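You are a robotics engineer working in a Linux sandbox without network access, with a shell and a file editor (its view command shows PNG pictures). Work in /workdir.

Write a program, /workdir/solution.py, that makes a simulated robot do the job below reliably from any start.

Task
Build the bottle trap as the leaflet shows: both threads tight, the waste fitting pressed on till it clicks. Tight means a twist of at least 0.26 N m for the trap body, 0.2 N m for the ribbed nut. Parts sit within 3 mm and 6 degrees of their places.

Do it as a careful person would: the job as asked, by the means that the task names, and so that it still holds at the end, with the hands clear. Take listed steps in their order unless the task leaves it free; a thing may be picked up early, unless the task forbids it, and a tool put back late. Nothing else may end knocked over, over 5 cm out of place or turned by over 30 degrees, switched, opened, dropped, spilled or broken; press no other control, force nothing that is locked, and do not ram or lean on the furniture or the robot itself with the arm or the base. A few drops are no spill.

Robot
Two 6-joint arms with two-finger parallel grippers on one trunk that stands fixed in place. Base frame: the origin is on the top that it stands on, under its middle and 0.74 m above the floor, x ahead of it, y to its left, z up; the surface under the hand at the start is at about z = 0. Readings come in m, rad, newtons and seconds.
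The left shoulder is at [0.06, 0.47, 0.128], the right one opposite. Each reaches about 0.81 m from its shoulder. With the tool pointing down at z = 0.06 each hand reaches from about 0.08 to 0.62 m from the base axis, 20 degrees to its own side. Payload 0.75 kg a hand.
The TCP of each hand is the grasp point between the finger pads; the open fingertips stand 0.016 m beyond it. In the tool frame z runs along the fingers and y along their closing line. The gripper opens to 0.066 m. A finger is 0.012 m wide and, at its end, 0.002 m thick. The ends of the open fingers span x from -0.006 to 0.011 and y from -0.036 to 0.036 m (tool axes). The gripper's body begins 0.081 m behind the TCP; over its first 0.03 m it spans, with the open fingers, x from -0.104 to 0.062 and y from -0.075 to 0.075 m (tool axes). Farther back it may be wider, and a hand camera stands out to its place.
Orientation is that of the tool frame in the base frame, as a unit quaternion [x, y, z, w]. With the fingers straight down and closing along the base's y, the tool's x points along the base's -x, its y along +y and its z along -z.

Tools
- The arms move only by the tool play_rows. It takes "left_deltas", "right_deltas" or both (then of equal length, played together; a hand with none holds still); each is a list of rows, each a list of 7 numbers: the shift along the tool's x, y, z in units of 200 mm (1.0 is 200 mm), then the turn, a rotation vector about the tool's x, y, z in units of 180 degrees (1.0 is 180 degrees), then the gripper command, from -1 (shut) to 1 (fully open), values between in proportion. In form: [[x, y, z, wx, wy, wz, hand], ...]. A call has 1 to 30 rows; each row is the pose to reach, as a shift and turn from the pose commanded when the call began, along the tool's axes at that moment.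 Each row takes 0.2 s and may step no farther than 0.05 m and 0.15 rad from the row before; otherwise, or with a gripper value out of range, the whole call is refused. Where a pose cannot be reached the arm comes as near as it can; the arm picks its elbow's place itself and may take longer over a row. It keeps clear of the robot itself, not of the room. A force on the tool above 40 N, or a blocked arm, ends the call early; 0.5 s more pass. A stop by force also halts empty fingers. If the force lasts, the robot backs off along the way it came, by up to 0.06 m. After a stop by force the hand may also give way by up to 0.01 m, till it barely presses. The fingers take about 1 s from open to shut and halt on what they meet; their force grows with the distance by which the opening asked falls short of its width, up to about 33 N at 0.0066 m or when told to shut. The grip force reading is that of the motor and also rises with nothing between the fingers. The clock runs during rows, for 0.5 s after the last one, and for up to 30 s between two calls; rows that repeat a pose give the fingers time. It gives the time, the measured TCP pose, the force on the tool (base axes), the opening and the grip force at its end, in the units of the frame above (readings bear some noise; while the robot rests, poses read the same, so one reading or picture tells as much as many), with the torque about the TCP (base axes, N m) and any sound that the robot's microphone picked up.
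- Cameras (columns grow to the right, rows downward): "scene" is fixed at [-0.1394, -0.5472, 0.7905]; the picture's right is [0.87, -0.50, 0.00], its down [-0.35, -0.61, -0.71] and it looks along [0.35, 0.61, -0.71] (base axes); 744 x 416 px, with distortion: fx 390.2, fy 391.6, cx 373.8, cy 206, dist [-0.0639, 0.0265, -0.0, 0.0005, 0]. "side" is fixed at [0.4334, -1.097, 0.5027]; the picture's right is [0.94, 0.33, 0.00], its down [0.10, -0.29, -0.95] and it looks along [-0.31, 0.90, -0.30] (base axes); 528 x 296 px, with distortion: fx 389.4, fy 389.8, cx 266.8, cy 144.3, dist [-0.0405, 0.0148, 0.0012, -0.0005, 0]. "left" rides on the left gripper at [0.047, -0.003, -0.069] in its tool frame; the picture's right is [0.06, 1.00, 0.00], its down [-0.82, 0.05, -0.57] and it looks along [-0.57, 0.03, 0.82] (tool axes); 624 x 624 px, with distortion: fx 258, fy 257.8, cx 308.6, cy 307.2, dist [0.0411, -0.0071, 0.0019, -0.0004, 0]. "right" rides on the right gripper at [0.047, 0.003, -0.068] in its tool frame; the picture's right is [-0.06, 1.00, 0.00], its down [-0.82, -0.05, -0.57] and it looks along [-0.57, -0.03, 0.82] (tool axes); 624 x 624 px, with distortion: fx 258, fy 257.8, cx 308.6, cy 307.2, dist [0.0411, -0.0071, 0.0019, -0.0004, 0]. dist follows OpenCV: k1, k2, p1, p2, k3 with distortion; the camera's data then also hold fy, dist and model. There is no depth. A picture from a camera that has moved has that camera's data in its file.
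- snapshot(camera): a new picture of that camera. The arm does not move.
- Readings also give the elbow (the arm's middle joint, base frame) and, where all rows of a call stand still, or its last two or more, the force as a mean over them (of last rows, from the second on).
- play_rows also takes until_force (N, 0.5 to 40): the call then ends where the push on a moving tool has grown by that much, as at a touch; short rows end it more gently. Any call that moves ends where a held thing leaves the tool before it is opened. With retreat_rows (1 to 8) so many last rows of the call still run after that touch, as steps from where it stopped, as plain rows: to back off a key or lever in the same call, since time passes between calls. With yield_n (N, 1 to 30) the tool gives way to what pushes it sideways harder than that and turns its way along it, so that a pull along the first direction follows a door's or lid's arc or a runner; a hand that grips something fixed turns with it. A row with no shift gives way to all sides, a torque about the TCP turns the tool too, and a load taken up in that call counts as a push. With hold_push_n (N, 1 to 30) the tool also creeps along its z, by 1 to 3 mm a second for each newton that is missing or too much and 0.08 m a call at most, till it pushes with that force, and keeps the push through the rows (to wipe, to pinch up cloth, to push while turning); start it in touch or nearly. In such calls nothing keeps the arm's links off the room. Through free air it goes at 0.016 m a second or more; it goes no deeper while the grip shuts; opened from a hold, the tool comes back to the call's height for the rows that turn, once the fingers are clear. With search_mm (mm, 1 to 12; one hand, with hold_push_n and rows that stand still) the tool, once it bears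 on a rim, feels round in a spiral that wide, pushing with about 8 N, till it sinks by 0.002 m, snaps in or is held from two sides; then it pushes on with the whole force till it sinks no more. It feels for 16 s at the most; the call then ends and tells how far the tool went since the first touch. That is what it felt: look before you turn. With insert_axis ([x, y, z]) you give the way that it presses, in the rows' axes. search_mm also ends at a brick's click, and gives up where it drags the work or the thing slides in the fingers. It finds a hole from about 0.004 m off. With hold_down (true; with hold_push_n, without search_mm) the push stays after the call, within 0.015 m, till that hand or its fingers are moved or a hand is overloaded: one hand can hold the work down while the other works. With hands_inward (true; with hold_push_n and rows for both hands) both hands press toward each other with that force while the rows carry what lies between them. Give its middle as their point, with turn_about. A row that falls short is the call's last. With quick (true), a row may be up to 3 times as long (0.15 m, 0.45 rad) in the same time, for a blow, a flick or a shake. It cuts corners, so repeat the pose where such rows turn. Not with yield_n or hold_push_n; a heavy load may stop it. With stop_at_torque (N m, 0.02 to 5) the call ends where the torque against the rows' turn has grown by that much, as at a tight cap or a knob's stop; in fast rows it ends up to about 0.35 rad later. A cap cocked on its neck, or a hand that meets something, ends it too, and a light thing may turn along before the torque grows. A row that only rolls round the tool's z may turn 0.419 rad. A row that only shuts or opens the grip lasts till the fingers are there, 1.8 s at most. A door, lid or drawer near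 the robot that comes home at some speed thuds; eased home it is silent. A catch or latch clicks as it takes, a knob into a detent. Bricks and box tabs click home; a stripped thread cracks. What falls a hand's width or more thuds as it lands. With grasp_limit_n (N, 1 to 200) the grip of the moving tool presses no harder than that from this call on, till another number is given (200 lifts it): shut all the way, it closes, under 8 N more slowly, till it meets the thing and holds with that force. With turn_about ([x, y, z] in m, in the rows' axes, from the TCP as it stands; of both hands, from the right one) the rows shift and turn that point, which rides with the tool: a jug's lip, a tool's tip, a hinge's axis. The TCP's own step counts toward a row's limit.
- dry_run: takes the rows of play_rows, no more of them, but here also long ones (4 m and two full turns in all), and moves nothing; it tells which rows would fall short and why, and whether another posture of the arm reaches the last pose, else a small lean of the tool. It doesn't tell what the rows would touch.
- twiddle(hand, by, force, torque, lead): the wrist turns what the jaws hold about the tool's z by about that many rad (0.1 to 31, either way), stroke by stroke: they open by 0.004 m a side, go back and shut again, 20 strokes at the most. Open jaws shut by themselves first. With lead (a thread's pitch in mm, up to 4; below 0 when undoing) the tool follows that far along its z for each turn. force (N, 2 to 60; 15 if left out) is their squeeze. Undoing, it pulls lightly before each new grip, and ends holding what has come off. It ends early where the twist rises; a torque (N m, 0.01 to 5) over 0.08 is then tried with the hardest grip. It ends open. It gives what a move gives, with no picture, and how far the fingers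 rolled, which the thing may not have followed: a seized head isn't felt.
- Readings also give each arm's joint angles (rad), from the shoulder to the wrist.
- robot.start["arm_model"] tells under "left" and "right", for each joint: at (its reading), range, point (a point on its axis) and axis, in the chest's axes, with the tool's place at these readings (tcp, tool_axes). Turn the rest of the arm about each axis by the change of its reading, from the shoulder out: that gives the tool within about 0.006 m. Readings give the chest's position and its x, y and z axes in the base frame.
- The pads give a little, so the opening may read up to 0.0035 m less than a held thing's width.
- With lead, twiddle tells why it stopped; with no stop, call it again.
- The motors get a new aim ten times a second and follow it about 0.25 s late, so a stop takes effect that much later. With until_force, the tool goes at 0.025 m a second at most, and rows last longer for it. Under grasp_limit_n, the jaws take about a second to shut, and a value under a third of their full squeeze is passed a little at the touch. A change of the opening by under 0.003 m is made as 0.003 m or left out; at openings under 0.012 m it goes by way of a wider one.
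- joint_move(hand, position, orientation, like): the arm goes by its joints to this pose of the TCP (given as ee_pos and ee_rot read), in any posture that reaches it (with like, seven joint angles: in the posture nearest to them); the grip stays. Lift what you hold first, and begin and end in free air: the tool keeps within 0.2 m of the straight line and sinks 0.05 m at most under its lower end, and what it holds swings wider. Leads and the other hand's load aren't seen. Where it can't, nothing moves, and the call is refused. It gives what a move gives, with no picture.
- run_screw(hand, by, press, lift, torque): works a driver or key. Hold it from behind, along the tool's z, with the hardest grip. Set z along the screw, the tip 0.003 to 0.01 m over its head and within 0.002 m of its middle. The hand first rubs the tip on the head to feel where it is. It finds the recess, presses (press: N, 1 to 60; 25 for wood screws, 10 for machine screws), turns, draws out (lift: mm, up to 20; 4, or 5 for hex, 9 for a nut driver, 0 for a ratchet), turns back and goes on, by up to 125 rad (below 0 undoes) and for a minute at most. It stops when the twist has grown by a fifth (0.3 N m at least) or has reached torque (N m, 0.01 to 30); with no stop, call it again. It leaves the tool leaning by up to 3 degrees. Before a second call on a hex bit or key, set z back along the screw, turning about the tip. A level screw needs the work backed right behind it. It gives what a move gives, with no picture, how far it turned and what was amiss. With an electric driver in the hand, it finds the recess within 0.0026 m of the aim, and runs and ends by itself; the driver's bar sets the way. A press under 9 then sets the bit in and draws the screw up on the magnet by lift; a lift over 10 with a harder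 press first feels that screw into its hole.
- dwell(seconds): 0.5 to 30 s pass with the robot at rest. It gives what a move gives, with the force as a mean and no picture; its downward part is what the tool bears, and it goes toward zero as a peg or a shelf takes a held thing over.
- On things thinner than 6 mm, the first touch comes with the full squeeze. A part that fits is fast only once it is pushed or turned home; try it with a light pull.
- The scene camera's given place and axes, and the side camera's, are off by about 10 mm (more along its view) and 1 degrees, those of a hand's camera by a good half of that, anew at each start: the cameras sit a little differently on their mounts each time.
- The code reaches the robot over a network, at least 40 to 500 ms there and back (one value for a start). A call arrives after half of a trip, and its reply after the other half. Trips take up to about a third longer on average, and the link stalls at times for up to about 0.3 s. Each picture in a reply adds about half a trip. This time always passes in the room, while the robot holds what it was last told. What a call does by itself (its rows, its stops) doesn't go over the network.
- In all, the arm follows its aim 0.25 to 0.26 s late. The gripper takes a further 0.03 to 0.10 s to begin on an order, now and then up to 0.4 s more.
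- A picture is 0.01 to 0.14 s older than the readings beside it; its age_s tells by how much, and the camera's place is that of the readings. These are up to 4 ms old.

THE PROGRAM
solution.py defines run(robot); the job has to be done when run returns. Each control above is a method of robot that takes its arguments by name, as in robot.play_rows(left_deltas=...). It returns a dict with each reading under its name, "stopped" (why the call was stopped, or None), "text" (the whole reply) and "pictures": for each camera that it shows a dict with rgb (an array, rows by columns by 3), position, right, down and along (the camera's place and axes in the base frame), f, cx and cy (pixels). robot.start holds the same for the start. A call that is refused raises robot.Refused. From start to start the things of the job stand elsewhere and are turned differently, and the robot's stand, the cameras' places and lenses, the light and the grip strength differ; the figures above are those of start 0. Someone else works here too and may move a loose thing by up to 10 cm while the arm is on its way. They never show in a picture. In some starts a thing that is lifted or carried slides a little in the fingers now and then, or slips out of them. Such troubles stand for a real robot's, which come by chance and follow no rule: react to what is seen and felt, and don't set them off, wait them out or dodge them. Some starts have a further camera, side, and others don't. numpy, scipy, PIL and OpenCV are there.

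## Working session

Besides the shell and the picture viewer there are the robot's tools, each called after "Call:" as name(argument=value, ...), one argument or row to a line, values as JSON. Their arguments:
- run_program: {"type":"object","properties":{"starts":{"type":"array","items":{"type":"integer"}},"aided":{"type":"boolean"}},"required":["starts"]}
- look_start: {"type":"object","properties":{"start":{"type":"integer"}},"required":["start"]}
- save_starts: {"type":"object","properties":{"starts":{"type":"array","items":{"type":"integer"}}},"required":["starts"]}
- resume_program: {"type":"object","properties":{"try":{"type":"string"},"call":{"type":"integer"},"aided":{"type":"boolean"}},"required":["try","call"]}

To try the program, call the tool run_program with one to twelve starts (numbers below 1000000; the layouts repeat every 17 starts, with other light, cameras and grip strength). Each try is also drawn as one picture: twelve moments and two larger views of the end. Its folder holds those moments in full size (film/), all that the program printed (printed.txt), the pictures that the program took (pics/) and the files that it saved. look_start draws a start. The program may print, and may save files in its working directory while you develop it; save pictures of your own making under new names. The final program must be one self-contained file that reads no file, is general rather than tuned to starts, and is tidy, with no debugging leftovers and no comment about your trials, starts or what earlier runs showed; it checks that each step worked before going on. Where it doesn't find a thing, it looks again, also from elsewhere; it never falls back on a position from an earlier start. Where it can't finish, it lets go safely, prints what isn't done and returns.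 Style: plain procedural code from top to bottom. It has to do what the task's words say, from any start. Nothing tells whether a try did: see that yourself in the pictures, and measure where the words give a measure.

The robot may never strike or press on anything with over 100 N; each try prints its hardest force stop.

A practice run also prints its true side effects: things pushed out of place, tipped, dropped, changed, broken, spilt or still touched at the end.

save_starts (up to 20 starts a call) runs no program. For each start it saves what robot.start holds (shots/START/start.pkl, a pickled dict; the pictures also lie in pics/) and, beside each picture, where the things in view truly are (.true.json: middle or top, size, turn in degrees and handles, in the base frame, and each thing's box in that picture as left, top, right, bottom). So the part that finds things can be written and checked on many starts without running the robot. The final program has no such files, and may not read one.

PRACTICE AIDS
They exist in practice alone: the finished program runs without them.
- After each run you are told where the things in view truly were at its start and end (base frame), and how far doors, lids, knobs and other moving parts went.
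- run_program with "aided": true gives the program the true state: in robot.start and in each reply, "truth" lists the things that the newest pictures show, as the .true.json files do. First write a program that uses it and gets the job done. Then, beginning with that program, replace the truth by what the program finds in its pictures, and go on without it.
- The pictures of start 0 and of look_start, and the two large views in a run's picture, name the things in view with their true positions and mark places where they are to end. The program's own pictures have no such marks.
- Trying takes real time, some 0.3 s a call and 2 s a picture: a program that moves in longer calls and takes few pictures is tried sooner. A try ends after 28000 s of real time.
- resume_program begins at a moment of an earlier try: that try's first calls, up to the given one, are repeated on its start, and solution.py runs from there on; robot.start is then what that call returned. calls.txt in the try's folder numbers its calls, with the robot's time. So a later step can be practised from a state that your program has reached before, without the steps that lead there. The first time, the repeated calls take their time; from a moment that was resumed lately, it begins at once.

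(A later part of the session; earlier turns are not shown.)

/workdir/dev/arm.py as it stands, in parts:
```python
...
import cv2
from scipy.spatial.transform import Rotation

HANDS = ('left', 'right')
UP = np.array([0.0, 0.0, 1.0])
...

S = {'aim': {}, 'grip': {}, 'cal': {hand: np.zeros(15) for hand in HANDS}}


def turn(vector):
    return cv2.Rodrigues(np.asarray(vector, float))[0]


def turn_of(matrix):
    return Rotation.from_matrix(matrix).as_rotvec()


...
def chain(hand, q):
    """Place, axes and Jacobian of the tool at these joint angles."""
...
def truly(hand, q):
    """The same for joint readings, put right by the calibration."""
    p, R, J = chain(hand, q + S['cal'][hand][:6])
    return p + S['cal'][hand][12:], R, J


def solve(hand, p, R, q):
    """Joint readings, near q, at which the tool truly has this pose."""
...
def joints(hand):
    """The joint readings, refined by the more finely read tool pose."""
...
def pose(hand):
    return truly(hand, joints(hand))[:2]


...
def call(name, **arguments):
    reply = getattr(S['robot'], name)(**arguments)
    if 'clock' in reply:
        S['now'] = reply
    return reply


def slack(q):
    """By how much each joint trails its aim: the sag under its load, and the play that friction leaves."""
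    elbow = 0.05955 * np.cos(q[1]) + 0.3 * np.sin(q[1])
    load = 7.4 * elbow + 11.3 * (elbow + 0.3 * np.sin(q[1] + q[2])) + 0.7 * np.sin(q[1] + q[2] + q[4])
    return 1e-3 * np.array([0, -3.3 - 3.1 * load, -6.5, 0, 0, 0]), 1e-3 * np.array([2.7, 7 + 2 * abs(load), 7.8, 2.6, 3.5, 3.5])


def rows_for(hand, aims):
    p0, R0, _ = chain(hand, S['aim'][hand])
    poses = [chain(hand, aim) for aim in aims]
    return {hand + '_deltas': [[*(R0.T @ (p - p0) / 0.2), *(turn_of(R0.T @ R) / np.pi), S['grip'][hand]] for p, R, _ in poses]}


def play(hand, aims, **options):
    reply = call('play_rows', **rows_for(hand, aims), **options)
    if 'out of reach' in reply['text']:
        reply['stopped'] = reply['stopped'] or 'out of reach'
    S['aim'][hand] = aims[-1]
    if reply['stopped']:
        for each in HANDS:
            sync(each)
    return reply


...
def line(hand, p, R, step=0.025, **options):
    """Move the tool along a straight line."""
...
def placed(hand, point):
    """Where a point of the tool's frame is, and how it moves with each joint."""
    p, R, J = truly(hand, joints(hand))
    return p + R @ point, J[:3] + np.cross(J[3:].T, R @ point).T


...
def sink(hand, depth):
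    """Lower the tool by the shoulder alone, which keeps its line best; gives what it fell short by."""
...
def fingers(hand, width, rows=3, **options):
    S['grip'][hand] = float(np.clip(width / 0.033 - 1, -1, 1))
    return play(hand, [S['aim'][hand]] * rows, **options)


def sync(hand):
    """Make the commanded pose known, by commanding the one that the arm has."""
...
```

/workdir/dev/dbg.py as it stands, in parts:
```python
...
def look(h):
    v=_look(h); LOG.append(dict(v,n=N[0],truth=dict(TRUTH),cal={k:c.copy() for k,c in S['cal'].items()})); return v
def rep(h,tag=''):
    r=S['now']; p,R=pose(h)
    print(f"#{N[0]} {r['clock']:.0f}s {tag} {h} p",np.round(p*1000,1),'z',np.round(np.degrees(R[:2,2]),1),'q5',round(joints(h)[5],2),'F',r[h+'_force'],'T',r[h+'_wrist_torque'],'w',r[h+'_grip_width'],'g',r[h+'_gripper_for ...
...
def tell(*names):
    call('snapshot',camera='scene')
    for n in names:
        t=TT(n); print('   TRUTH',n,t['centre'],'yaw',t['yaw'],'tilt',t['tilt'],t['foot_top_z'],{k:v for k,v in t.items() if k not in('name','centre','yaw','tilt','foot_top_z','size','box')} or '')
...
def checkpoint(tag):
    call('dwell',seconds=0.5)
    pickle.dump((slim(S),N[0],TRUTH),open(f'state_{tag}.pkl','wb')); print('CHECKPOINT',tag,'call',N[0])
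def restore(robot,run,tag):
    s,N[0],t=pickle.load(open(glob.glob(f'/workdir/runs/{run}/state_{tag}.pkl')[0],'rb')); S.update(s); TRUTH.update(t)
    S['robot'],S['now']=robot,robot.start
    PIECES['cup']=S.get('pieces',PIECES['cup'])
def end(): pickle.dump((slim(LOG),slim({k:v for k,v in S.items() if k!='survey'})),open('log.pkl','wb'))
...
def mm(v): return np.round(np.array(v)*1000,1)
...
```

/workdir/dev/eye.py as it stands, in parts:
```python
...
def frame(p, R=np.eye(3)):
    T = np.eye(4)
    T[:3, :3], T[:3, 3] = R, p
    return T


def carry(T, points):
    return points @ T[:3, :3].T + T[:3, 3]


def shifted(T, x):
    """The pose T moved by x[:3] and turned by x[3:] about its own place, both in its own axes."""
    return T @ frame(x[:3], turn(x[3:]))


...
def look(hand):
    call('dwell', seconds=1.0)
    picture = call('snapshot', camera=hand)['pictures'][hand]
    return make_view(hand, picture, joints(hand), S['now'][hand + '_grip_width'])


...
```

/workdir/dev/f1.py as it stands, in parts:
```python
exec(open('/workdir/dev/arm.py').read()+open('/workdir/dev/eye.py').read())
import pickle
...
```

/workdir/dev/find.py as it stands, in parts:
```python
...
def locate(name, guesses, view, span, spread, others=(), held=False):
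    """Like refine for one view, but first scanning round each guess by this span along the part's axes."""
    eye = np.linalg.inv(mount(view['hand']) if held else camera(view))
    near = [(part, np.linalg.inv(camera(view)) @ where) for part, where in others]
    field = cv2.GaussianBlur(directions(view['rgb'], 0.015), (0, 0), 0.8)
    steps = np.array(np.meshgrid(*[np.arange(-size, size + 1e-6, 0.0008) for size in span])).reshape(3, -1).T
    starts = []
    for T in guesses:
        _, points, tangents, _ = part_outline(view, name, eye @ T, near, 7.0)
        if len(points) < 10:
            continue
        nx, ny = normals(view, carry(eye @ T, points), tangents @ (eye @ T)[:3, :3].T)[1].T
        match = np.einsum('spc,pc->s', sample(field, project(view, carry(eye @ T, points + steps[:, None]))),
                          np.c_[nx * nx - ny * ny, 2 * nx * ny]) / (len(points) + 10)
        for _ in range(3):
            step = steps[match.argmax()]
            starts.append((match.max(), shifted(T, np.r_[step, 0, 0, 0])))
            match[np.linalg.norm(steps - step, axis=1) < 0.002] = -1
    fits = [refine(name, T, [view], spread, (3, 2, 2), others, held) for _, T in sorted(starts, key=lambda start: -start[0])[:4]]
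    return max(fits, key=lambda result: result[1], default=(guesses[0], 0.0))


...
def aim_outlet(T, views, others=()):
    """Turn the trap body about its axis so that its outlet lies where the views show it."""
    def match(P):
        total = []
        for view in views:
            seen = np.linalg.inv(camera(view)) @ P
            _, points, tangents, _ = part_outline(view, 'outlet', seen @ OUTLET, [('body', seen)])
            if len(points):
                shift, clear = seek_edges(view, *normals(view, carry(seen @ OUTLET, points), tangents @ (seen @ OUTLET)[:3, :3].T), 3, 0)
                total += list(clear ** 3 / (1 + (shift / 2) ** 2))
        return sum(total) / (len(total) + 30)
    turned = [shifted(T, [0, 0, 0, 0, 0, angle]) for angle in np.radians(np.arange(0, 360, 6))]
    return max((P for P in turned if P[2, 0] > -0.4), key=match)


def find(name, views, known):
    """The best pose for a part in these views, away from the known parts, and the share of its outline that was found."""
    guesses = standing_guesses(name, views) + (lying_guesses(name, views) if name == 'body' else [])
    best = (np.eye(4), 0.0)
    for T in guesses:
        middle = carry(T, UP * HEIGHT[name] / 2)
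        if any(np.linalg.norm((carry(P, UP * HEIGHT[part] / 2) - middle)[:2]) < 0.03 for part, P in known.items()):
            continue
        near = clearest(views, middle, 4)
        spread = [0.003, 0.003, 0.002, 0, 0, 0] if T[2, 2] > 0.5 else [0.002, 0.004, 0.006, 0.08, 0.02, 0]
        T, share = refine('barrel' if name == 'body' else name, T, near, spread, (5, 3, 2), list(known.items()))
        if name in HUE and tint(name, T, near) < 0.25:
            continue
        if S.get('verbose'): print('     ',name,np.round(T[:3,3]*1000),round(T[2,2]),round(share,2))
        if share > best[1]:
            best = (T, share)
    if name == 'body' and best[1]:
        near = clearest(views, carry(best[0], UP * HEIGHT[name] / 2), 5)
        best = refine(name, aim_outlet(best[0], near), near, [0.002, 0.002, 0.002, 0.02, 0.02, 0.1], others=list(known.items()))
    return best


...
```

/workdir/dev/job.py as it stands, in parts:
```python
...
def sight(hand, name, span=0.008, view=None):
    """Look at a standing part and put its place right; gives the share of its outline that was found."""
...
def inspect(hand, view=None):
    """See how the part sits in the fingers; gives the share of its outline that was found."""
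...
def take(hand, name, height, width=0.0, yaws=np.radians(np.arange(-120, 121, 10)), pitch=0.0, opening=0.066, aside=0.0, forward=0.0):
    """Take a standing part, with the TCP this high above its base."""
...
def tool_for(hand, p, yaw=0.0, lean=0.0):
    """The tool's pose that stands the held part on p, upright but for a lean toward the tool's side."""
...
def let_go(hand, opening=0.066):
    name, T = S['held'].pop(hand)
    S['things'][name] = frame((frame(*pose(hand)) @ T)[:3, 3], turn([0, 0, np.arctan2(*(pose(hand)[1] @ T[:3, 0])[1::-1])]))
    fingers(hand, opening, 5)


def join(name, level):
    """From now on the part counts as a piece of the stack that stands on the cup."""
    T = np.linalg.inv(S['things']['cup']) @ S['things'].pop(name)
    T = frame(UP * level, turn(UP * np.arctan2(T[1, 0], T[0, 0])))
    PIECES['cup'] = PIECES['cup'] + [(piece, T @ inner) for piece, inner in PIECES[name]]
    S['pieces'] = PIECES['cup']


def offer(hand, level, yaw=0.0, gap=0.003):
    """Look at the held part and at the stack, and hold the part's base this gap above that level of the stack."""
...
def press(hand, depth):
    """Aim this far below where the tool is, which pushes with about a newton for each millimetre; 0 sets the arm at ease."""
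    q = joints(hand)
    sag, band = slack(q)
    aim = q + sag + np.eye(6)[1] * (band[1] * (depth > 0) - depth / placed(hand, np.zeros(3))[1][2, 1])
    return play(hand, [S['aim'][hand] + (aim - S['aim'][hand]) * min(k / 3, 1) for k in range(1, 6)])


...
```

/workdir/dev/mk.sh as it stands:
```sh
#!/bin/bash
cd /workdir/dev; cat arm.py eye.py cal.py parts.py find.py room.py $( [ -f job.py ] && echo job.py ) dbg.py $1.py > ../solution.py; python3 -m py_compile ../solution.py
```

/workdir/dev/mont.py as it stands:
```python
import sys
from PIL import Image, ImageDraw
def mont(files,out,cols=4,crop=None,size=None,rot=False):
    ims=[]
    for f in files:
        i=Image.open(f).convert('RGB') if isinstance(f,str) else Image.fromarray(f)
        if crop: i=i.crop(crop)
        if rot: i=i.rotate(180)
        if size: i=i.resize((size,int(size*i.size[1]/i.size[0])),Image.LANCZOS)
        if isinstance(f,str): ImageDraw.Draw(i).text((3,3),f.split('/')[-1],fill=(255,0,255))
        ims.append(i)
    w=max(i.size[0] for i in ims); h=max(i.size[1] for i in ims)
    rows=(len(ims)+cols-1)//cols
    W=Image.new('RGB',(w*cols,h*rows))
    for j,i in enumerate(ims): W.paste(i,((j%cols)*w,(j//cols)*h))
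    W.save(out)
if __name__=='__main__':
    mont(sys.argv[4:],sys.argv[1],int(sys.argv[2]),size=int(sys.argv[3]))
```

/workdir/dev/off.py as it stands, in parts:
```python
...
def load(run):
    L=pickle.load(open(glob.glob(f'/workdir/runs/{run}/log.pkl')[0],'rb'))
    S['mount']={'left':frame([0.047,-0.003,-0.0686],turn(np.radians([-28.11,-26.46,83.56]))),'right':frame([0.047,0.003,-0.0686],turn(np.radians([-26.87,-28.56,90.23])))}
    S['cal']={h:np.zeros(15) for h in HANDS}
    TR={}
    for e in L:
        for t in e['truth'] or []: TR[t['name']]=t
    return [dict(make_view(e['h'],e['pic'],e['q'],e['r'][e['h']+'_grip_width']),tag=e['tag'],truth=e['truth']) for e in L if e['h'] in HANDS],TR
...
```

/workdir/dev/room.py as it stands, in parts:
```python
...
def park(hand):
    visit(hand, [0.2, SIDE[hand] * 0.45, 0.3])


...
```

View /workdir/pics/leaf.png

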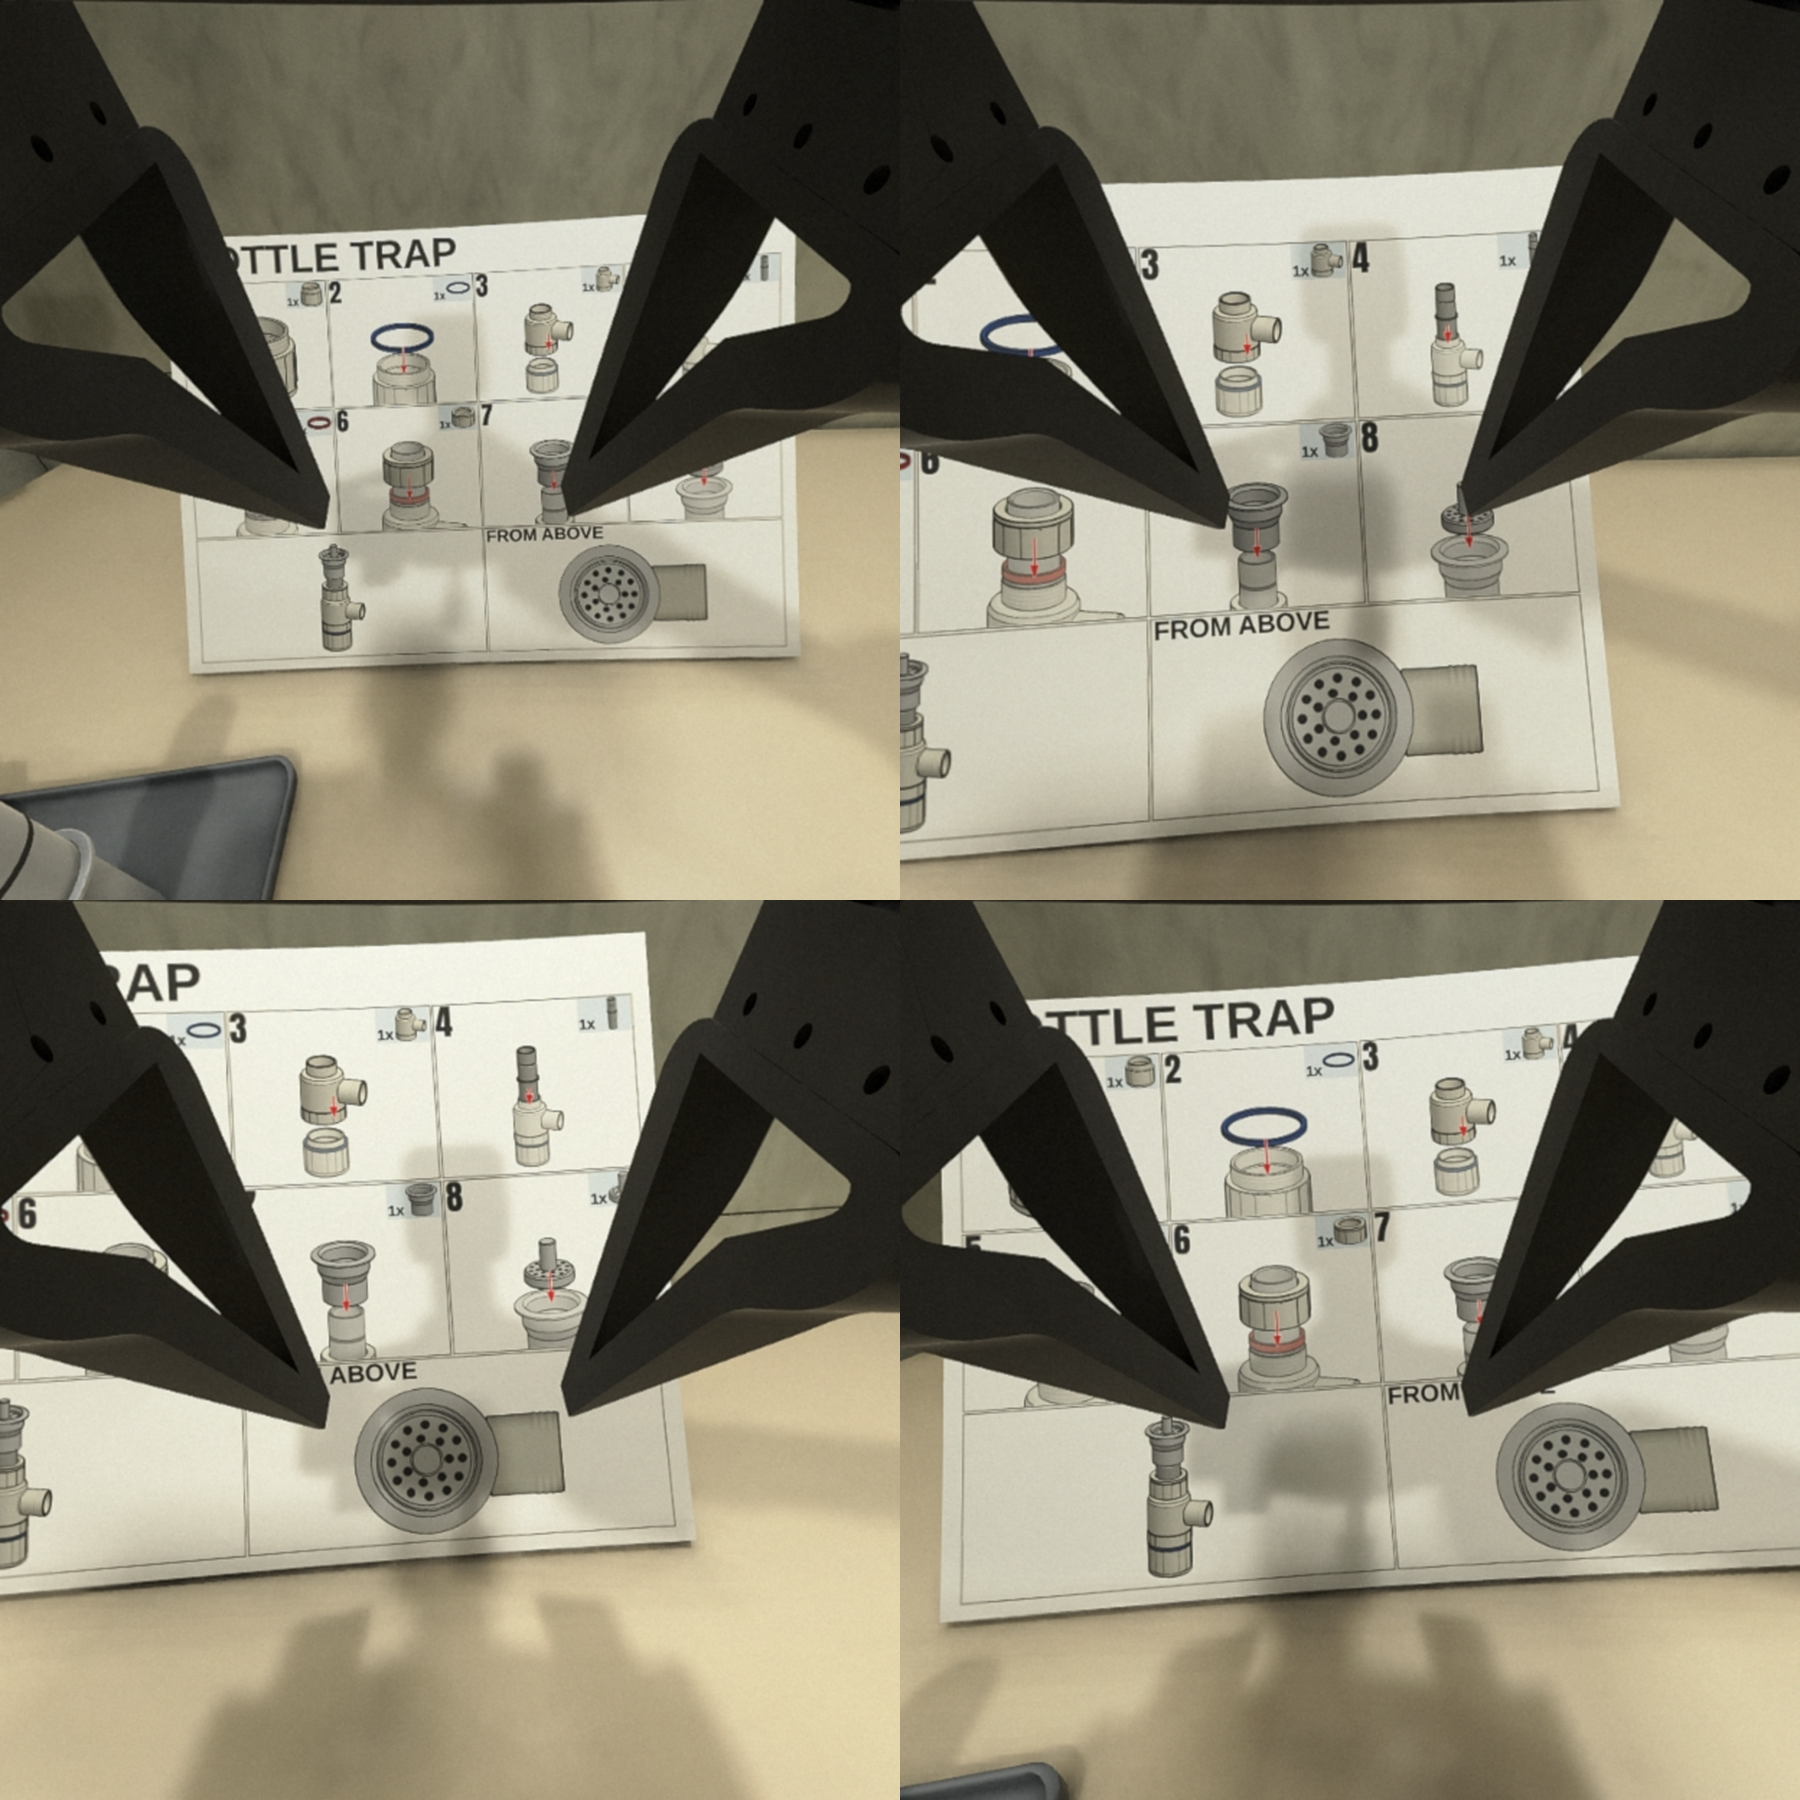

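```bash
cd /workdir; cat > dev/e7.py <<'EOF'
def rise(h,d):
    p,R=pose(h); return line(h,p+UP*d,R,0.01)
def run(robot):
  try:
    restore(robot,'040_start5','fitting')
    h='right'; o='left'; sync(h); sync(o)
    p,R=take(h,'strainer',0.027); rise(h,0.03); tell('strainer')
    if inspect(h)<0.35: return
    point,top=offer(h,0.197); tell('strainer','fitting'); look(h)
    checkpoint('str_over')
    print(sink(h,0.012)); print(mm(placed(h,point)[0]-top)); rep(h); tell('strainer','fitting')
    line(h,*tool_for(h,top-UP*0.016),0.003); print(mm(placed(h,point)[0]-top)); rep(h); tell('strainer','fitting'); look(h)
    for d in (0.003,):
        press(h,d); print(d,mm(placed(h,point)[0]-top)); rep(h); tell('strainer','fitting')
    press(h,0); let_go(h,0.025); tell('strainer','fitting'); rise(h,0.04); join('strainer',0.181); fingers(h,0.066); sight(h,'cup'); tell('strainer','fitting')
    park(h)
    checkpoint('strainer')
  finally: end()
EOF
dev/mk.sh e7
```

```text
(no output)
```

Call:
resume_program(
  try="040_start5",
  call=618,
  aided=true,
)

```text
start 5: the program ran to its end; ended at 1260 s after 48 calls; force stops 0; side effects: none; picture: runs/041_start5/film.png
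truly, at the start (base frame, m): sediment cup middle [0.101, 0.011, 0.024], turned -77.0 degrees; sealing ring middle [0.04, 0.226, 0.014], turned -84.0 degrees; dip tube middle [0.213, 0.241, 0.067], turned -133.0 degrees; rubber washer middle [0.084, -0.204, 0.015], turned -75.0 degrees; waste strainer middle [0.248, -0.213, 0.021], turned -100.0 degrees; trap body middle [0.132, 0.262, 0.043], turned -84.0 degrees; ribbed nut middle [0.123, -0.297, 0.017], turned -86.0 degrees; waste fitting middle [0.158, -0.183, 0.027], turned 138.0 degrees; trap leaflet middle [0.482, 0.052, 0.133], turned -77.0 degrees; trap parts tray middle [0.11, 0.233, 0.009], turned -84.0 degrees; waste parts tray middle [0.163, -0.229, 0.007], turned -75.0 degrees
truly, at the end (base frame, m): sediment cup middle [0.118, 0.013, 0.028], turned -158.0 degrees; sealing ring middle [0.114, 0.026, 0.028], turned 22.0 degrees; dip tube middle [0.085, 0.093, 0.028], turned -161.0 degrees; waste strainer middle [0.28, -0.011, 0.013], turned 108.0 degrees; trap body middle [0.086, 0.059, 0.026], turned -158.0 degrees; ribbed nut middle [0.083, 0.1, 0.028], turned -158.0 degrees; waste fitting middle [0.184, -0.08, 0.024], turned -4.0 degrees; waste parts tray middle [0.163, -0.229, 0.007], turned -75.0 degrees; trap parts tray middle [0.11, 0.233, 0.009], turned -84.0 degrees
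   yaw 0 merit 0.02
   sight strainer [ 245.9 -213.     4.1] moved [-0.7  0.7 -0. ] 0.76
   sight strainer [ 245.9 -213.1    4.1] moved [-0.  -0.1  0. ] 0.73
   miss [-0.5 -0.2 -0.4] True
#632 1203s shut right p [ 246.2 -213.4   31. ] z [ 0.1 -0.2] q5 0.02 F [-0.5, -1.5, -0.1] T [0.35, -0.13, -0.03] w 0.0117 g 32.3
   TRUTH strainer [0.249, -0.213, 0.053] yaw -100.0 tilt 0 [0.036, 0.07] 
   held strainer [-0.2  0.  26. ] tilt [0.4 0.3] moved [ 0.3 -0.  -0.6] 0.71
   held strainer [-0.3 -0.1 26.7] tilt [0.2 0.4] moved [-0.2 -0.1  0.7] 0.74
   sight cup [146.    5.3  -0.2] moved [-8. -0.  0.] 0.13
   offered True [-0.1 -0.4  3.3]
   TRUTH strainer [0.147, 0.005, 0.217] yaw -74.0 tilt 1 [0.199, 0.234] 
   TRUTH fitting [0.184, -0.08, 0.024] yaw -4.0 tilt 78 [-0.013, 0.062] 
CHECKPOINT str_over call 648
0.00015630327859048054
[-0.   1.  -8.1]
#649 1232s  right p [146.2   7.  215.4] z [-0.8 -2.3] q5 0.01 F [-2.1, -5.3, -4.3] T [0.32, -0.18, -0.01] w 0.0117 g 33.6
   TRUTH strainer [0.147, 0.007, 0.205] yaw -74.0 tilt 2 [0.187, 0.223] 
   TRUTH fitting [0.184, -0.08, 0.024] yaw -4.0 tilt 78 [-0.013, 0.062] 
[ -0.3  -1.3 -14.7]
#651 1234s  right p [145.7   3.6 208.8] z [-0.3  0.1] q5 0.01 F [5.2, 26.3, 9.4] T [-0.39, 0.12, 0.03] w 0.0117 g 33.1
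   TRUTH strainer [0.147, 0.004, 0.199] yaw -75.0 tilt 0 [0.182, 0.216] 
   TRUTH fitting [0.184, -0.08, 0.024] yaw -4.0 tilt 78 [-0.013, 0.062] 
0.003 [ -0.3  -1.2 -17.7]
#655 1239s  right p [145.7   3.9 205.9] z [-0.3 -0.2] q5 0.01 F [-1.4, -10.7, -3.4] T [0.11, 0.11, 0.03] w 0.0117 g 32.7
   TRUTH strainer [0.147, 0.004, 0.196] yaw -75.0 tilt 0 [0.179, 0.213] 
   TRUTH fitting [0.184, -0.08, 0.024] yaw -4.0 tilt 78 [-0.013, 0.062] 
   ! 658 play_rows heard: thud
   TRUTH strainer [0.28, -0.013, 0.013] yaw 108.0 tilt 118 [-0.014, 0.04] 
   TRUTH fitting [0.184, -0.08, 0.024] yaw -4.0 tilt 78 [-0.013, 0.062] 
   sight cup [154.2  11.4  -0.2] moved [ 8.3  6.2 -0. ] 0.14
   TRUTH strainer [0.28, -0.011, 0.013] yaw 108.0 tilt 117 [-0.017, 0.043] 
   TRUTH fitting [0.184, -0.08, 0.024] yaw -4.0 tilt 78 [-0.013, 0.062] 
CHECKPOINT strainer call 666
```

View /workdir/runs/041_start5/film.png

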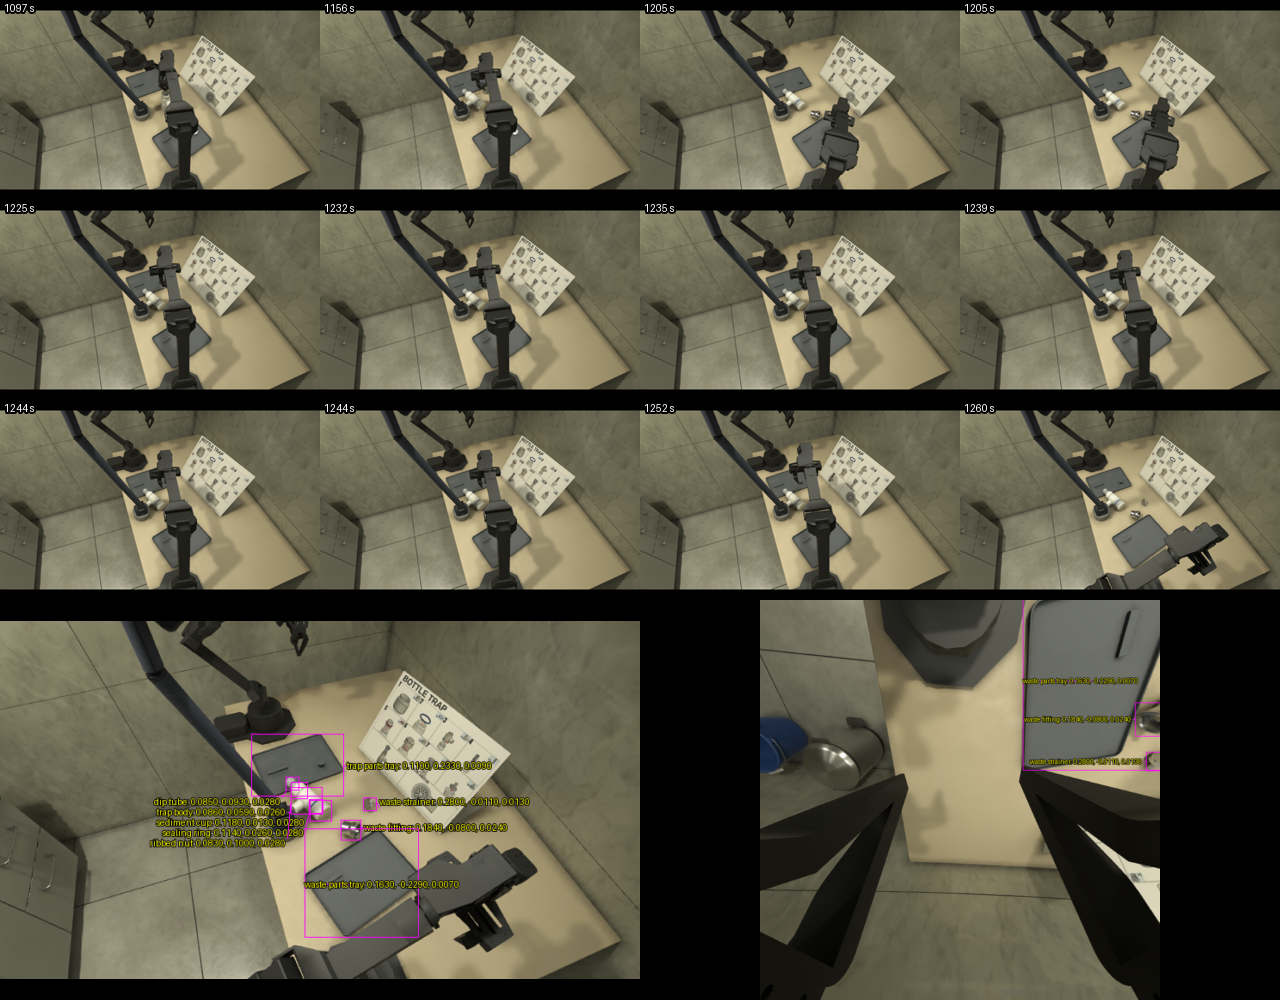

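```bash
cd /workdir; tail -n +560 runs/041_start5/calls.txt | cut -c1-200 | head -70
```

```text
560 1082.5 s play_rows
561 1084.6 s play_rows
562 1090.7 s play_rows
563 1094.2 s play_rows
564 1096.0 s dwell
565 1096.4 s snapshot
566 1097.3 s snapshot
567 1098.8 s dwell
568 1099.9 s joint_move
569 1101.0 s joint_move
570 1102.6 s play_rows
571 1106.4 s play_rows
572 1108.5 s play_rows
573 1110.3 s dwell
574 1110.7 s snapshot
575 1112.6 s play_rows
576 1114.4 s dwell
577 1114.8 s snapshot
578 1117.8 s play_rows
579 1119.7 s play_rows
580 1121.9 s play_rows
581 1124.0 s play_rows
582 1124.4 s snapshot
583 1126.5 s dwell
584 1126.8 s snapshot
585 1131.9 s play_rows
586 1133.8 s dwell
587 1134.2 s snapshot
588 1136.4 s play_rows
589 1138.1 s play_rows
590 1140.0 s play_rows
591 1141.9 s play_rows
592 1142.2 s snapshot
593 1144.3 s dwell
594 1144.7 s snapshot
595 1146.2 s dwell
596 1149.0 s play_rows
597 1149.3 s snapshot
598 1151.6 s play_rows
599 1151.9 s snapshot
600 1154.0 s dwell
601 1154.3 s snapshot
602 1156.4 s play_rows
603 1156.8 s snapshot
604 1158.8 s play_rows
605 1159.2 s snapshot
606 1161.2 s play_rows
607 1161.6 s snapshot
608 1163.7 s play_rows
609 1164.0 s snapshot
610 1166.1 s play_rows
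611 1166.5 s snapshot
612 1168.5 s play_rows
613 1170.6 s play_rows
614 1172.9 s play_rows
615 1174.7 s dwell
616 1175.1 s snapshot
617 1176.0 s snapshot
618 1177.6 s dwell
619 1178.7 s joint_move
620 1179.8 s joint_move
621 1181.3 s play_rows
622 1183.1 s play_rows
623 1186.2 s play_rows
624 1188.9 s play_rows
625 1190.7 s dwell
626 1191.1 s snapshot
627 1192.9 s play_rows
628 1194.8 s dwell
629 1195.1 s snapshot
```

```bash
cd /workdir; ls shots; ls shots/0 shots/0/pics; python3 - <<'EOF'
import json,glob,numpy as np
for s in range(17):
    T={}
    for f in glob.glob(f'shots/{s}/pics/*.true.json'):
        j=json.load(open(f)); 
        for t in (j if isinstance(j,list) else j.get('things',j)): T[t['name']]=t
    if s==0: print(T['trap body'])
    b=T.get('trap body'); 
    if not b: print(s,'none'); continue
    c=np.array(b['centre']); sh=np.array([0.06,0.47*np.sign(c[1])])
    out=[s,'body',c,'yaw',b.get('yaw'),'tilt',b.get('tilt'),'d_sh',round(np.linalg.norm(c[:2]-sh),3)]
    for n in ('dip tube','sealing ring','sediment cup'):
        if n in T: out+=[n[-4:],np.array(T[n]['centre'][:2])]
    for n in ('trap parts tray','waste parts tray'):
        if n in T: out+=[n[:4],np.array(T[n]['centre'][:2]),T[n]['yaw']]
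    print(*out)
EOF
cat dev/plot.py; cat dev/off.py
```

```text
0
1
10
11
12
13
14
15
16
2
3
4
5
6
7
8
9
shots/0:
pics
start.pkl

shots/0/pics:
000_left.json
000_left.png
000_left.true.json
000_right.json
000_right.png
000_right.true.json
000_scene.json
000_scene.png
000_scene.true.json
000_side.json
000_side.png
000_side.true.json
{'name': 'trap body', 'centre': [0.237, 0.322, 0.031], 'size': [0.084, 0.057, 0.078], 'yaw': 144.0, 'tilt': 91, 'foot_top_z': [0.0, 0.063], 'box': [106, -10, 193, 37]}
0 body [0.237 0.322 0.031] yaw 144.0 tilt 91 d_sh 0.231 tube [0.245 0.207] ring [0.096 0.225]  cup [0.134 0.016] trap [0.165 0.235] -82.0 wast [ 0.131 -0.222] -82.0
1 body [0.173 0.246 0.043] yaw -75.0 tilt 0 d_sh 0.251 tube [0.266 0.191] ring [0.088 0.196]  cup [0.13  0.022] wast [ 0.151 -0.237] -75.0
2 body [0.16  0.254 0.043] yaw -62.0 tilt 0 d_sh 0.238 tube [0.011 0.236] ring [0.088 0.186]  cup [0.132 0.015] trap [0.15  0.219] -62.0 wast [ 0.13  -0.224] -81.0
3 body [0.223 0.265 0.029] yaw 82.0 tilt 90 d_sh 0.262 tube [0.171 0.171] ring [0.061 0.189]  cup [ 0.106 -0.006] trap [0.13  0.201] -80.0 wast [ 0.134 -0.258] -92.0
4 body [0.172 0.242 0.043] yaw -81.0 tilt 0 d_sh 0.254 tube [0.249 0.251] ring [0.082 0.202]  cup [ 0.113 -0.007] trap [0.152 0.212] -81.0 wast [ 0.147 -0.243] -98.0
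5 body [0.132 0.262 0.043] yaw -84.0 tilt 0 d_sh 0.22 tube [0.213 0.241] ring [0.04  0.226]  cup [0.101 0.011] trap [0.11  0.233] -84.0 wast [ 0.163 -0.229] -75.0
6 body [-0.004 -0.268  0.031] yaw -160.0 tilt 91 d_sh 0.212 tube [ 0.098 -0.276] ring [ 0.173 -0.212]  cup [0.152 0.042] trap [ 0.104 -0.222] 98.0 wast [0.125 0.267] 100.0
7 body [0.148 0.317 0.031] yaw 66.0 tilt 91 d_sh 0.177 tube [0.138 0.171] ring [0.053 0.228]  cup [0.102 0.025] wast [ 0.158 -0.225] -102.0
8 body [ 0.054 -0.246  0.029] yaw 133.0 tilt 91 d_sh 0.224 tube [ 0.125 -0.174] ring [ 0.21  -0.285]  cup [ 0.183 -0.007] trap [ 0.147 -0.254] 64.0 wast [0.172 0.274] 103.0
9 body [0.24  0.295 0.029] yaw 66.0 tilt 91 d_sh 0.251 tube [0.194 0.188] ring [0.083 0.255]  cup [0.109 0.034] trap [0.152 0.263] -83.0 wast [ 0.132 -0.22 ] -84.0
10 body [0.147 0.274 0.031] yaw 91.0 tilt 91 d_sh 0.214 tube [0.046 0.304] ring [0.036 0.223]  cup [0.1   0.007] wast [ 0.135 -0.247] -91.0
11 body [0.175 0.311 0.029] yaw 40.0 tilt 91 d_sh 0.196 tube [0.169 0.199] ring [0.057 0.231]  cup [0.129 0.036] wast [ 0.141 -0.243] -95.0
12 body [0.175 0.336 0.031] yaw 114.0 tilt 91 d_sh 0.177 tube [0.175 0.189] ring [0.093 0.255]  cup [0.13  0.019] trap [0.163 0.262] -84.0 wast [ 0.099 -0.227] -97.0
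13 body [ 0.16  -0.277  0.029] yaw -43.0 tilt 91 d_sh 0.217 tube [ 0.258 -0.195] ring [ 0.28 -0.26]  cup [0.191 0.017] trap [ 0.21  -0.255] 85.0 wast [0.15  0.253] 87.0
14 body [0.124 0.274 0.043] yaw -65.0 tilt 0 d_sh 0.206 tube [0.201 0.276] ring [0.049 0.209]  cup [0.108 0.023] trap [0.113 0.239] -65.0 wast [ 0.106 -0.218] -80.0
15 body [0.139 0.282 0.043] yaw -73.0 tilt 0 d_sh 0.204 tube [0.212 0.321] ring [0.055 0.229]  cup [0.12  0.002] trap [0.123 0.249] -73.0 wast [ 0.125 -0.254] -102.0
16 body [0.131 0.267 0.043] yaw -96.0 tilt 0 d_sh 0.215 tube [0.211 0.203] ring [0.034 0.25 ]  cup [0.128 0.032] trap [0.103 0.243] -96.0 wast [ 0.111 -0.22 ] -88.0
import numpy as np, cv2
def scat(series,w=300,h=300,title='',line=False):
    im=np.full((h,w,3),255,np.uint8)
    X=np.concatenate([s[0] for s in series]); Y=np.concatenate([s[1] for s in series])
    x0,x1,y0,y1=X.min(),X.max()+1e-9,Y.min(),Y.max()+1e-9
    f=lambda x,y:(int(10+(x-x0)/(x1-x0)*(w-20)),int(h-20-(y-y0)/(y1-y0)*(h-40)))
    cv2.line(im,f(x0,0),f(x1,0),(200,200,200)); cv2.line(im,f(0,y0),f(0,y1),(200,200,200))
    for (x,y),c in zip(series,[(200,0,0),(0,0,200),(0,150,0),(150,0,150),(0,150,150),(0,0,0)]*9):
        for a,b in zip(x,y): cv2.circle(im,f(a,b),2,c,-1)
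        if line: cv2.polylines(im,[np.array([f(a,b) for a,b in zip(x,y)])],False,c)
    cv2.putText(im,f'{title} y[{y0:.3g},{y1:.3g}]',(2,12),0,0.42,(0,0,0)); cv2.putText(im,f'x[{x0:.3g},{x1:.3g}]',(2,h-4),0,0.42,(0,0,0))
    return im
import pickle,sys,time,glob
sys.path.insert(0,'/workdir/dev')
from mont import mont
np.set_printoptions(precision=2,suppress=True,linewidth=200)
def load(run):
    L=pickle.load(open(glob.glob(f'/workdir/runs/{run}/log.pkl')[0],'rb'))
    S['mount']={'left':frame([0.047,-0.003,-0.0686],turn(np.radians([-28.11,-26.46,83.56]))),'right':frame([0.047,0.003,-0.0686],turn(np.radians([-26.87,-28.56,90.23])))}
    S['cal']={h:np.zeros(15) for h in HANDS}
    TR={}
    for e in L:
        for t in e['truth'] or []: TR[t['name']]=t
    return [dict(make_view(e['h'],e['pic'],e['q'],e['r'][e['h']+'_grip_width']),tag=e['tag'],truth=e['truth']) for e in L if e['h'] in HANDS],TR
def draw(view,items,zoom=1,crop=None,gamma=0.8):
    im=(255*(view['rgb']/255.)**gamma).astype(np.uint8)
    x0,y0=0,0
    if crop is not None:
        x0,y0,w=crop; im=cv2.copyMakeBorder(im,400,400,400,400,0)[y0+400:y0+w+400,x0+400:x0+w+400]
    im=cv2.resize(im,None,fx=zoom,fy=zoom,interpolation=cv2.INTER_CUBIC)
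    for k,(T,P) in enumerate(items):
        if len(P)==0: continue
        for u in (project(view,carry(T,P))-[x0,y0]+0.5)*zoom-0.5:
            if 0<=u[0]<im.shape[1]-1 and 0<=u[1]<im.shape[0]-1: cv2.circle(im,(int(u[0]*8),int(u[1]*8)),8,[(0,255,0),(255,0,255),(0,255,255),(255,255,0)][k%4],-1,cv2.LINE_AA,3)
    return im
def showcal(c): return f"{np.degrees(c[:6])} {c[6:9]*1000} {np.degrees(c[9:12])} {c[12:]*1000}"
```

```bash
cd /workdir; mkdir -p dev/old; cp dev/{arm,eye,cal,parts,find,room,job,dbg}.py dev/old/; python3 - <<'EOF'
import re
def sub(path, old, new, count=1):
    s=open(path).read()
    assert old in s, (path, old)
    open(path,'w').write(s.replace(old,new,count))
a='dev/arm.py'
sub(a,"from scipy.spatial.transform","from scipy.spatial import cKDTree\nfrom scipy.spatial.transform")
sub(a,"""S = {'aim': {}, 'grip': {}, 'cal': {hand: np.zeros(15) for hand in HANDS}}

""","""S = {}


def need(condition, complaint):
    if not condition:
        raise RuntimeError(complaint)

""")
s=open(a).read()
i=s.index('def play(');
s=s[:i]+'''def play(hand, aims):
    reply = call('play_rows', **rows_for(hand, aims))
    S['aim'][hand] = aims[-1]
    S['snapped'] |= 'snap' in reply['text'] or 'click' in reply['text']
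    if reply['stopped'] or 'out of reach' in reply['text']:
        S['adrift'] = set(HANDS)
        raise RuntimeError(f'the {hand} arm was stopped: {reply["stopped"] or "out of reach"}')


def sync(hand):
    """Where the commanded pose isn't known, make it so by commanding the one that the arm has."""
    if hand in S['adrift']:
        S['adrift'].remove(hand)
        q = joints(hand)
        S['aim'][hand] = q + slack(q)[0]
        p, R, _ = chain(hand, S['aim'][hand])
        call('joint_move', hand=hand, position=list(p), orientation=list(Rotation.from_matrix(R).as_quat()),
             like=list(S['now'][hand + '_joint angles']))


def follow(hand, path):
    """Play a path of joint angles, each aim set ahead by the joint's sag and friction."""
    sync(hand)
    for first in range(0, len(path), 28):
        part = path[first:first + 28]
        q = joints(hand)
        sag, band = slack(q)
        lead = np.clip((S['aim'][hand] - q - sag) / band, -2.0, 2.0)
        way = np.abs(part[-1] - q)
        edge = np.clip(0.75 + way / 0.04, 0, 1)
        aims = []
        for goal in part:
            sense = np.sign(goal - q)
            moving = (np.abs(goal - q) > 0.3e-3) & (way > 0.8e-3)
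            lead = np.where(moving & (lead * sense < edge), sense * edge, lead)
            lead = np.where(way > 0.02, np.clip(lead, -1, 1), lead)
            sag, band = slack(goal)
            aims.append(goal + sag + lead * band)
            q = goal
        play(hand, aims + aims[-1:] * 2)


def line(hand, p, R, step=0.025):
    """Move the tool along a straight line."""
    p0, R0 = pose(hand)
    spin = turn_of(R0.T @ R)
    count = int(max(np.linalg.norm(p - p0) / step, np.linalg.norm(spin) / 0.11)) + 1
    path = [joints(hand)]
    for share in np.arange(1, count + 1) / count:
        path.append(solve(hand, p0 + (p - p0) * share, R0 @ turn(spin * share), path[-1]))
    follow(hand, path[1:])


def rise(hand, height):
    p, R = pose(hand)
    line(hand, p + UP * height, R, 0.01)


def swing(hand, goal):
    """Move by the joints to these joint readings."""
    q = joints(hand)
    poses = [chain(hand, q + (goal - q) * share) for share in np.linspace(0, 1, 21)]
    pace = max(max(np.linalg.norm(b[0] - a[0]) / 0.03, np.linalg.norm(turn_of(a[1].T @ b[1])) / 0.115)
               for a, b in zip(poses, poses[1:]))
    count = int(20 * pace) + 1
    follow(hand, [q + (goal - q) * k / count for k in range(1, count + 1)])


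def nudge(hand, step):
    """Move only the joints that step names, and leave all of them at ease."""
    sync(hand)
    q = joints(hand)
    sag, band = slack(q)
    rows = int(abs(step[1]) / 0.006) + 1
    push = [q + step * k / rows + sag + np.sign(step) * band for k in range(1, rows + 1)]
    play(hand, push + push[-1:] * 2 + [q + step + sag] * 2)


def placed(hand, point=np.zeros(3)):
    """Where a point of the tool's frame is, and how it moves with each joint."""
    p, R, J = truly(hand, joints(hand))
    return p + R @ point, J[:3] + np.cross(J[3:].T, R @ point).T


def settle(hand, point, goal, gap=0.0, within=0.0006):
    """Work a point of the tool's frame to where the shoulder alone would lower it by gap onto the goal.

    The wrist does the fine work, since the other joints stick.
    """
    R = pose(hand)[1]
    for count in range(14):
        p, J = placed(hand, point)
        drop, *wrist = np.linalg.solve(J[:, [1, 3, 4]], goal - p)
        aside, high = np.linalg.norm(J[:2, 3:5] @ wrist), -J[2, 1] * drop - gap
        slow = 1 + max(count - 7, 0) / 5
        if aside < within * slow and abs(high) < max(0.0008, gap / 3) * slow:
            return
        if aside > 0.004:
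            line(hand, goal + J[:, 1] * gap / J[2, 1] - R @ point, R, 0.004)
        else:
            step = np.array([0, -high / J[2, 1] * (abs(high) >= max(0.0008, gap / 3)), 0, *wrist, 0])
            step[3:5] *= np.abs(step[3:5]) * 0.2 > within / 2
            nudge(hand, step)
    raise RuntimeError(f'the {hand} hand does not get to its place')


def sink(hand, depth):
    """Lower the tool by the shoulder alone, which keeps its line best; gives what it fell short by."""
    goal = pose(hand)[0][2] - depth
    for extra in (0, 0.001, 0.002, 0.004):
        p, J = placed(hand)
        if p[2] - goal < 0.001:
            break
        nudge(hand, np.eye(6)[1] * (goal - extra - p[2]) / J[2, 1])
    return pose(hand)[0][2] - goal


def press(hand, depth):
    """Aim this far below where the tool is, which pushes with about a newton for each millimetre; 0 sets the arm at ease."""
    sync(hand)
    q = joints(hand)
    sag, band = slack(q)
    aim = q + sag + np.eye(6)[1] * (band[1] * (depth > 0) - depth / placed(hand)[1][2, 1])
    play(hand, [S['aim'][hand] + (aim - S['aim'][hand]) * min(k / 3, 1) for k in range(1, 6)])


def roll(hand, angle):
    count = int(abs(angle) / 0.3) + 1
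    play(hand, [S['aim'][hand] + np.eye(6)[5] * angle * min(k / count, 1) for k in range(1, count + 3)])


def twist(hand):
    """The torque with which the hand turns the work about the tool's z."""
    return -float(np.dot(S['now'][hand + '_wrist_torque'], pose(hand)[1][:, 2]))


def fingers(hand, width):
    grip = float(np.clip(width / 0.033 - 1, -1, 1))
    if grip != S['grip'][hand]:
        S['grip'][hand] = grip
        play(hand, [S['aim'][hand]] * 6)


def opening(hand):
    return S['now'][hand + '_grip_width']
'''
open(a,'w').write(s)

e='dev/eye.py'
sub(e,'''def shifted(T, x):
    """The pose T moved by x[:3] and turned by x[3:] about its own place, both in its own axes."""
    return T @ frame(x[:3], turn(x[3:]))
''','''def shifted(T, x):
    """The pose T moved by x[:3] and turned by x[3:] about its own place."""
    return frame(T[:3, 3] + x[:3], turn(x[3:]) @ T[:3, :3])
''')
sub(e,"S['now'][hand + '_grip_width'])","opening(hand))")
f='dev/find.py'
sub(f,"but first scanning round each guess by this span along the part's axes.","but first scanning round each guess by this span.")
sub(f,"carry(eye @ T, points + steps[:, None])","carry(eye, carry(T, points) + steps[:, None])")
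sub(f,"turned = [shifted(T, [0, 0, 0, 0, 0, angle]) for angle","turned = [T @ frame(0, turn(UP * angle)) for angle")
sub(f,"else [0.002, 0.004, 0.006, 0.08, 0.02, 0]","else [0.005, 0.005, 0.002, 0.02, 0.02, 0.08]")
sub(f,"[0.002, 0.002, 0.002, 0.02, 0.02, 0.1], others","[0.002] * 3 + ([0.01, 0.01, 0.1] if best[0][2, 2] > 0.5 else [0.06] * 3), others")
sub(f,"        if S.get('verbose'): print('     ',name,np.round(T[:3,3]*1000),round(T[2,2]),round(share,2))\n","        if S.get('verbose'): print('     ',name,np.round(T[:3,3]*1000),round(T[2,2]),round(share,2))  #D\n")
EOF
ls runs/*/state_*.pkl | sed 's/runs.//' | tr '\n' ' '; grep -n "shifted" dev/{eye,cal,parts,find}.py | cut -c1-170
```

```text
014_start16/state_survey.pkl 014_start5/state_survey.pkl 016_start5/state_cup.pkl 016_start5/state_ring_held.pkl 019_start5/state_wall.pkl 024_start5/state_over.pkl 025_start5/state_ring.pkl 026_start5/state_set.pkl 028_start5/state_third.pkl 029_start5/state_held.pkl 030_start5/state_body.pkl 030_start5/state_tube_over.pkl 031_start5/state_tube.pkl 032_start5/state_washer.pkl 032_start5/state_washer_over.pkl 033_start5/state_nut_set.pkl 033_start5/state_washer.pkl 034_start5/state_nut_down.pkl 034_start5/state_nut_ready.pkl 036_start5/state_nut_down.pkl 036_start5/state_nut_ready.pkl 038_start5/state_fit_over.pkl 038_start5/state_fitting.pkl 038_start5/state_nut.pkl 040_start5/state_fit_over.pkl 040_start5/state_fitting.pkl 041_start5/state_str_over.pkl 041_start5/state_strainer.pkl dev/eye.py:15:def shifted(T, x):
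dev/find.py:91:    x, shares = fit(np.zeros(6), spread, lambda x: [eye @ shifted(T, x) for eye in eyes], outlines, reaches)
dev/find.py:92:    return shifted(T, x), float(np.dot(shares, counts) / (sum(counts) + 20))
dev/find.py:111:            starts.append((match.max(), shifted(T, np.r_[step, 0, 0, 0])))
dev/find.py:183:        things.update({name: shifted(first[name], step) for name, step in zip(names, x[15 * len(hands):].reshape(-1, 6))})
```

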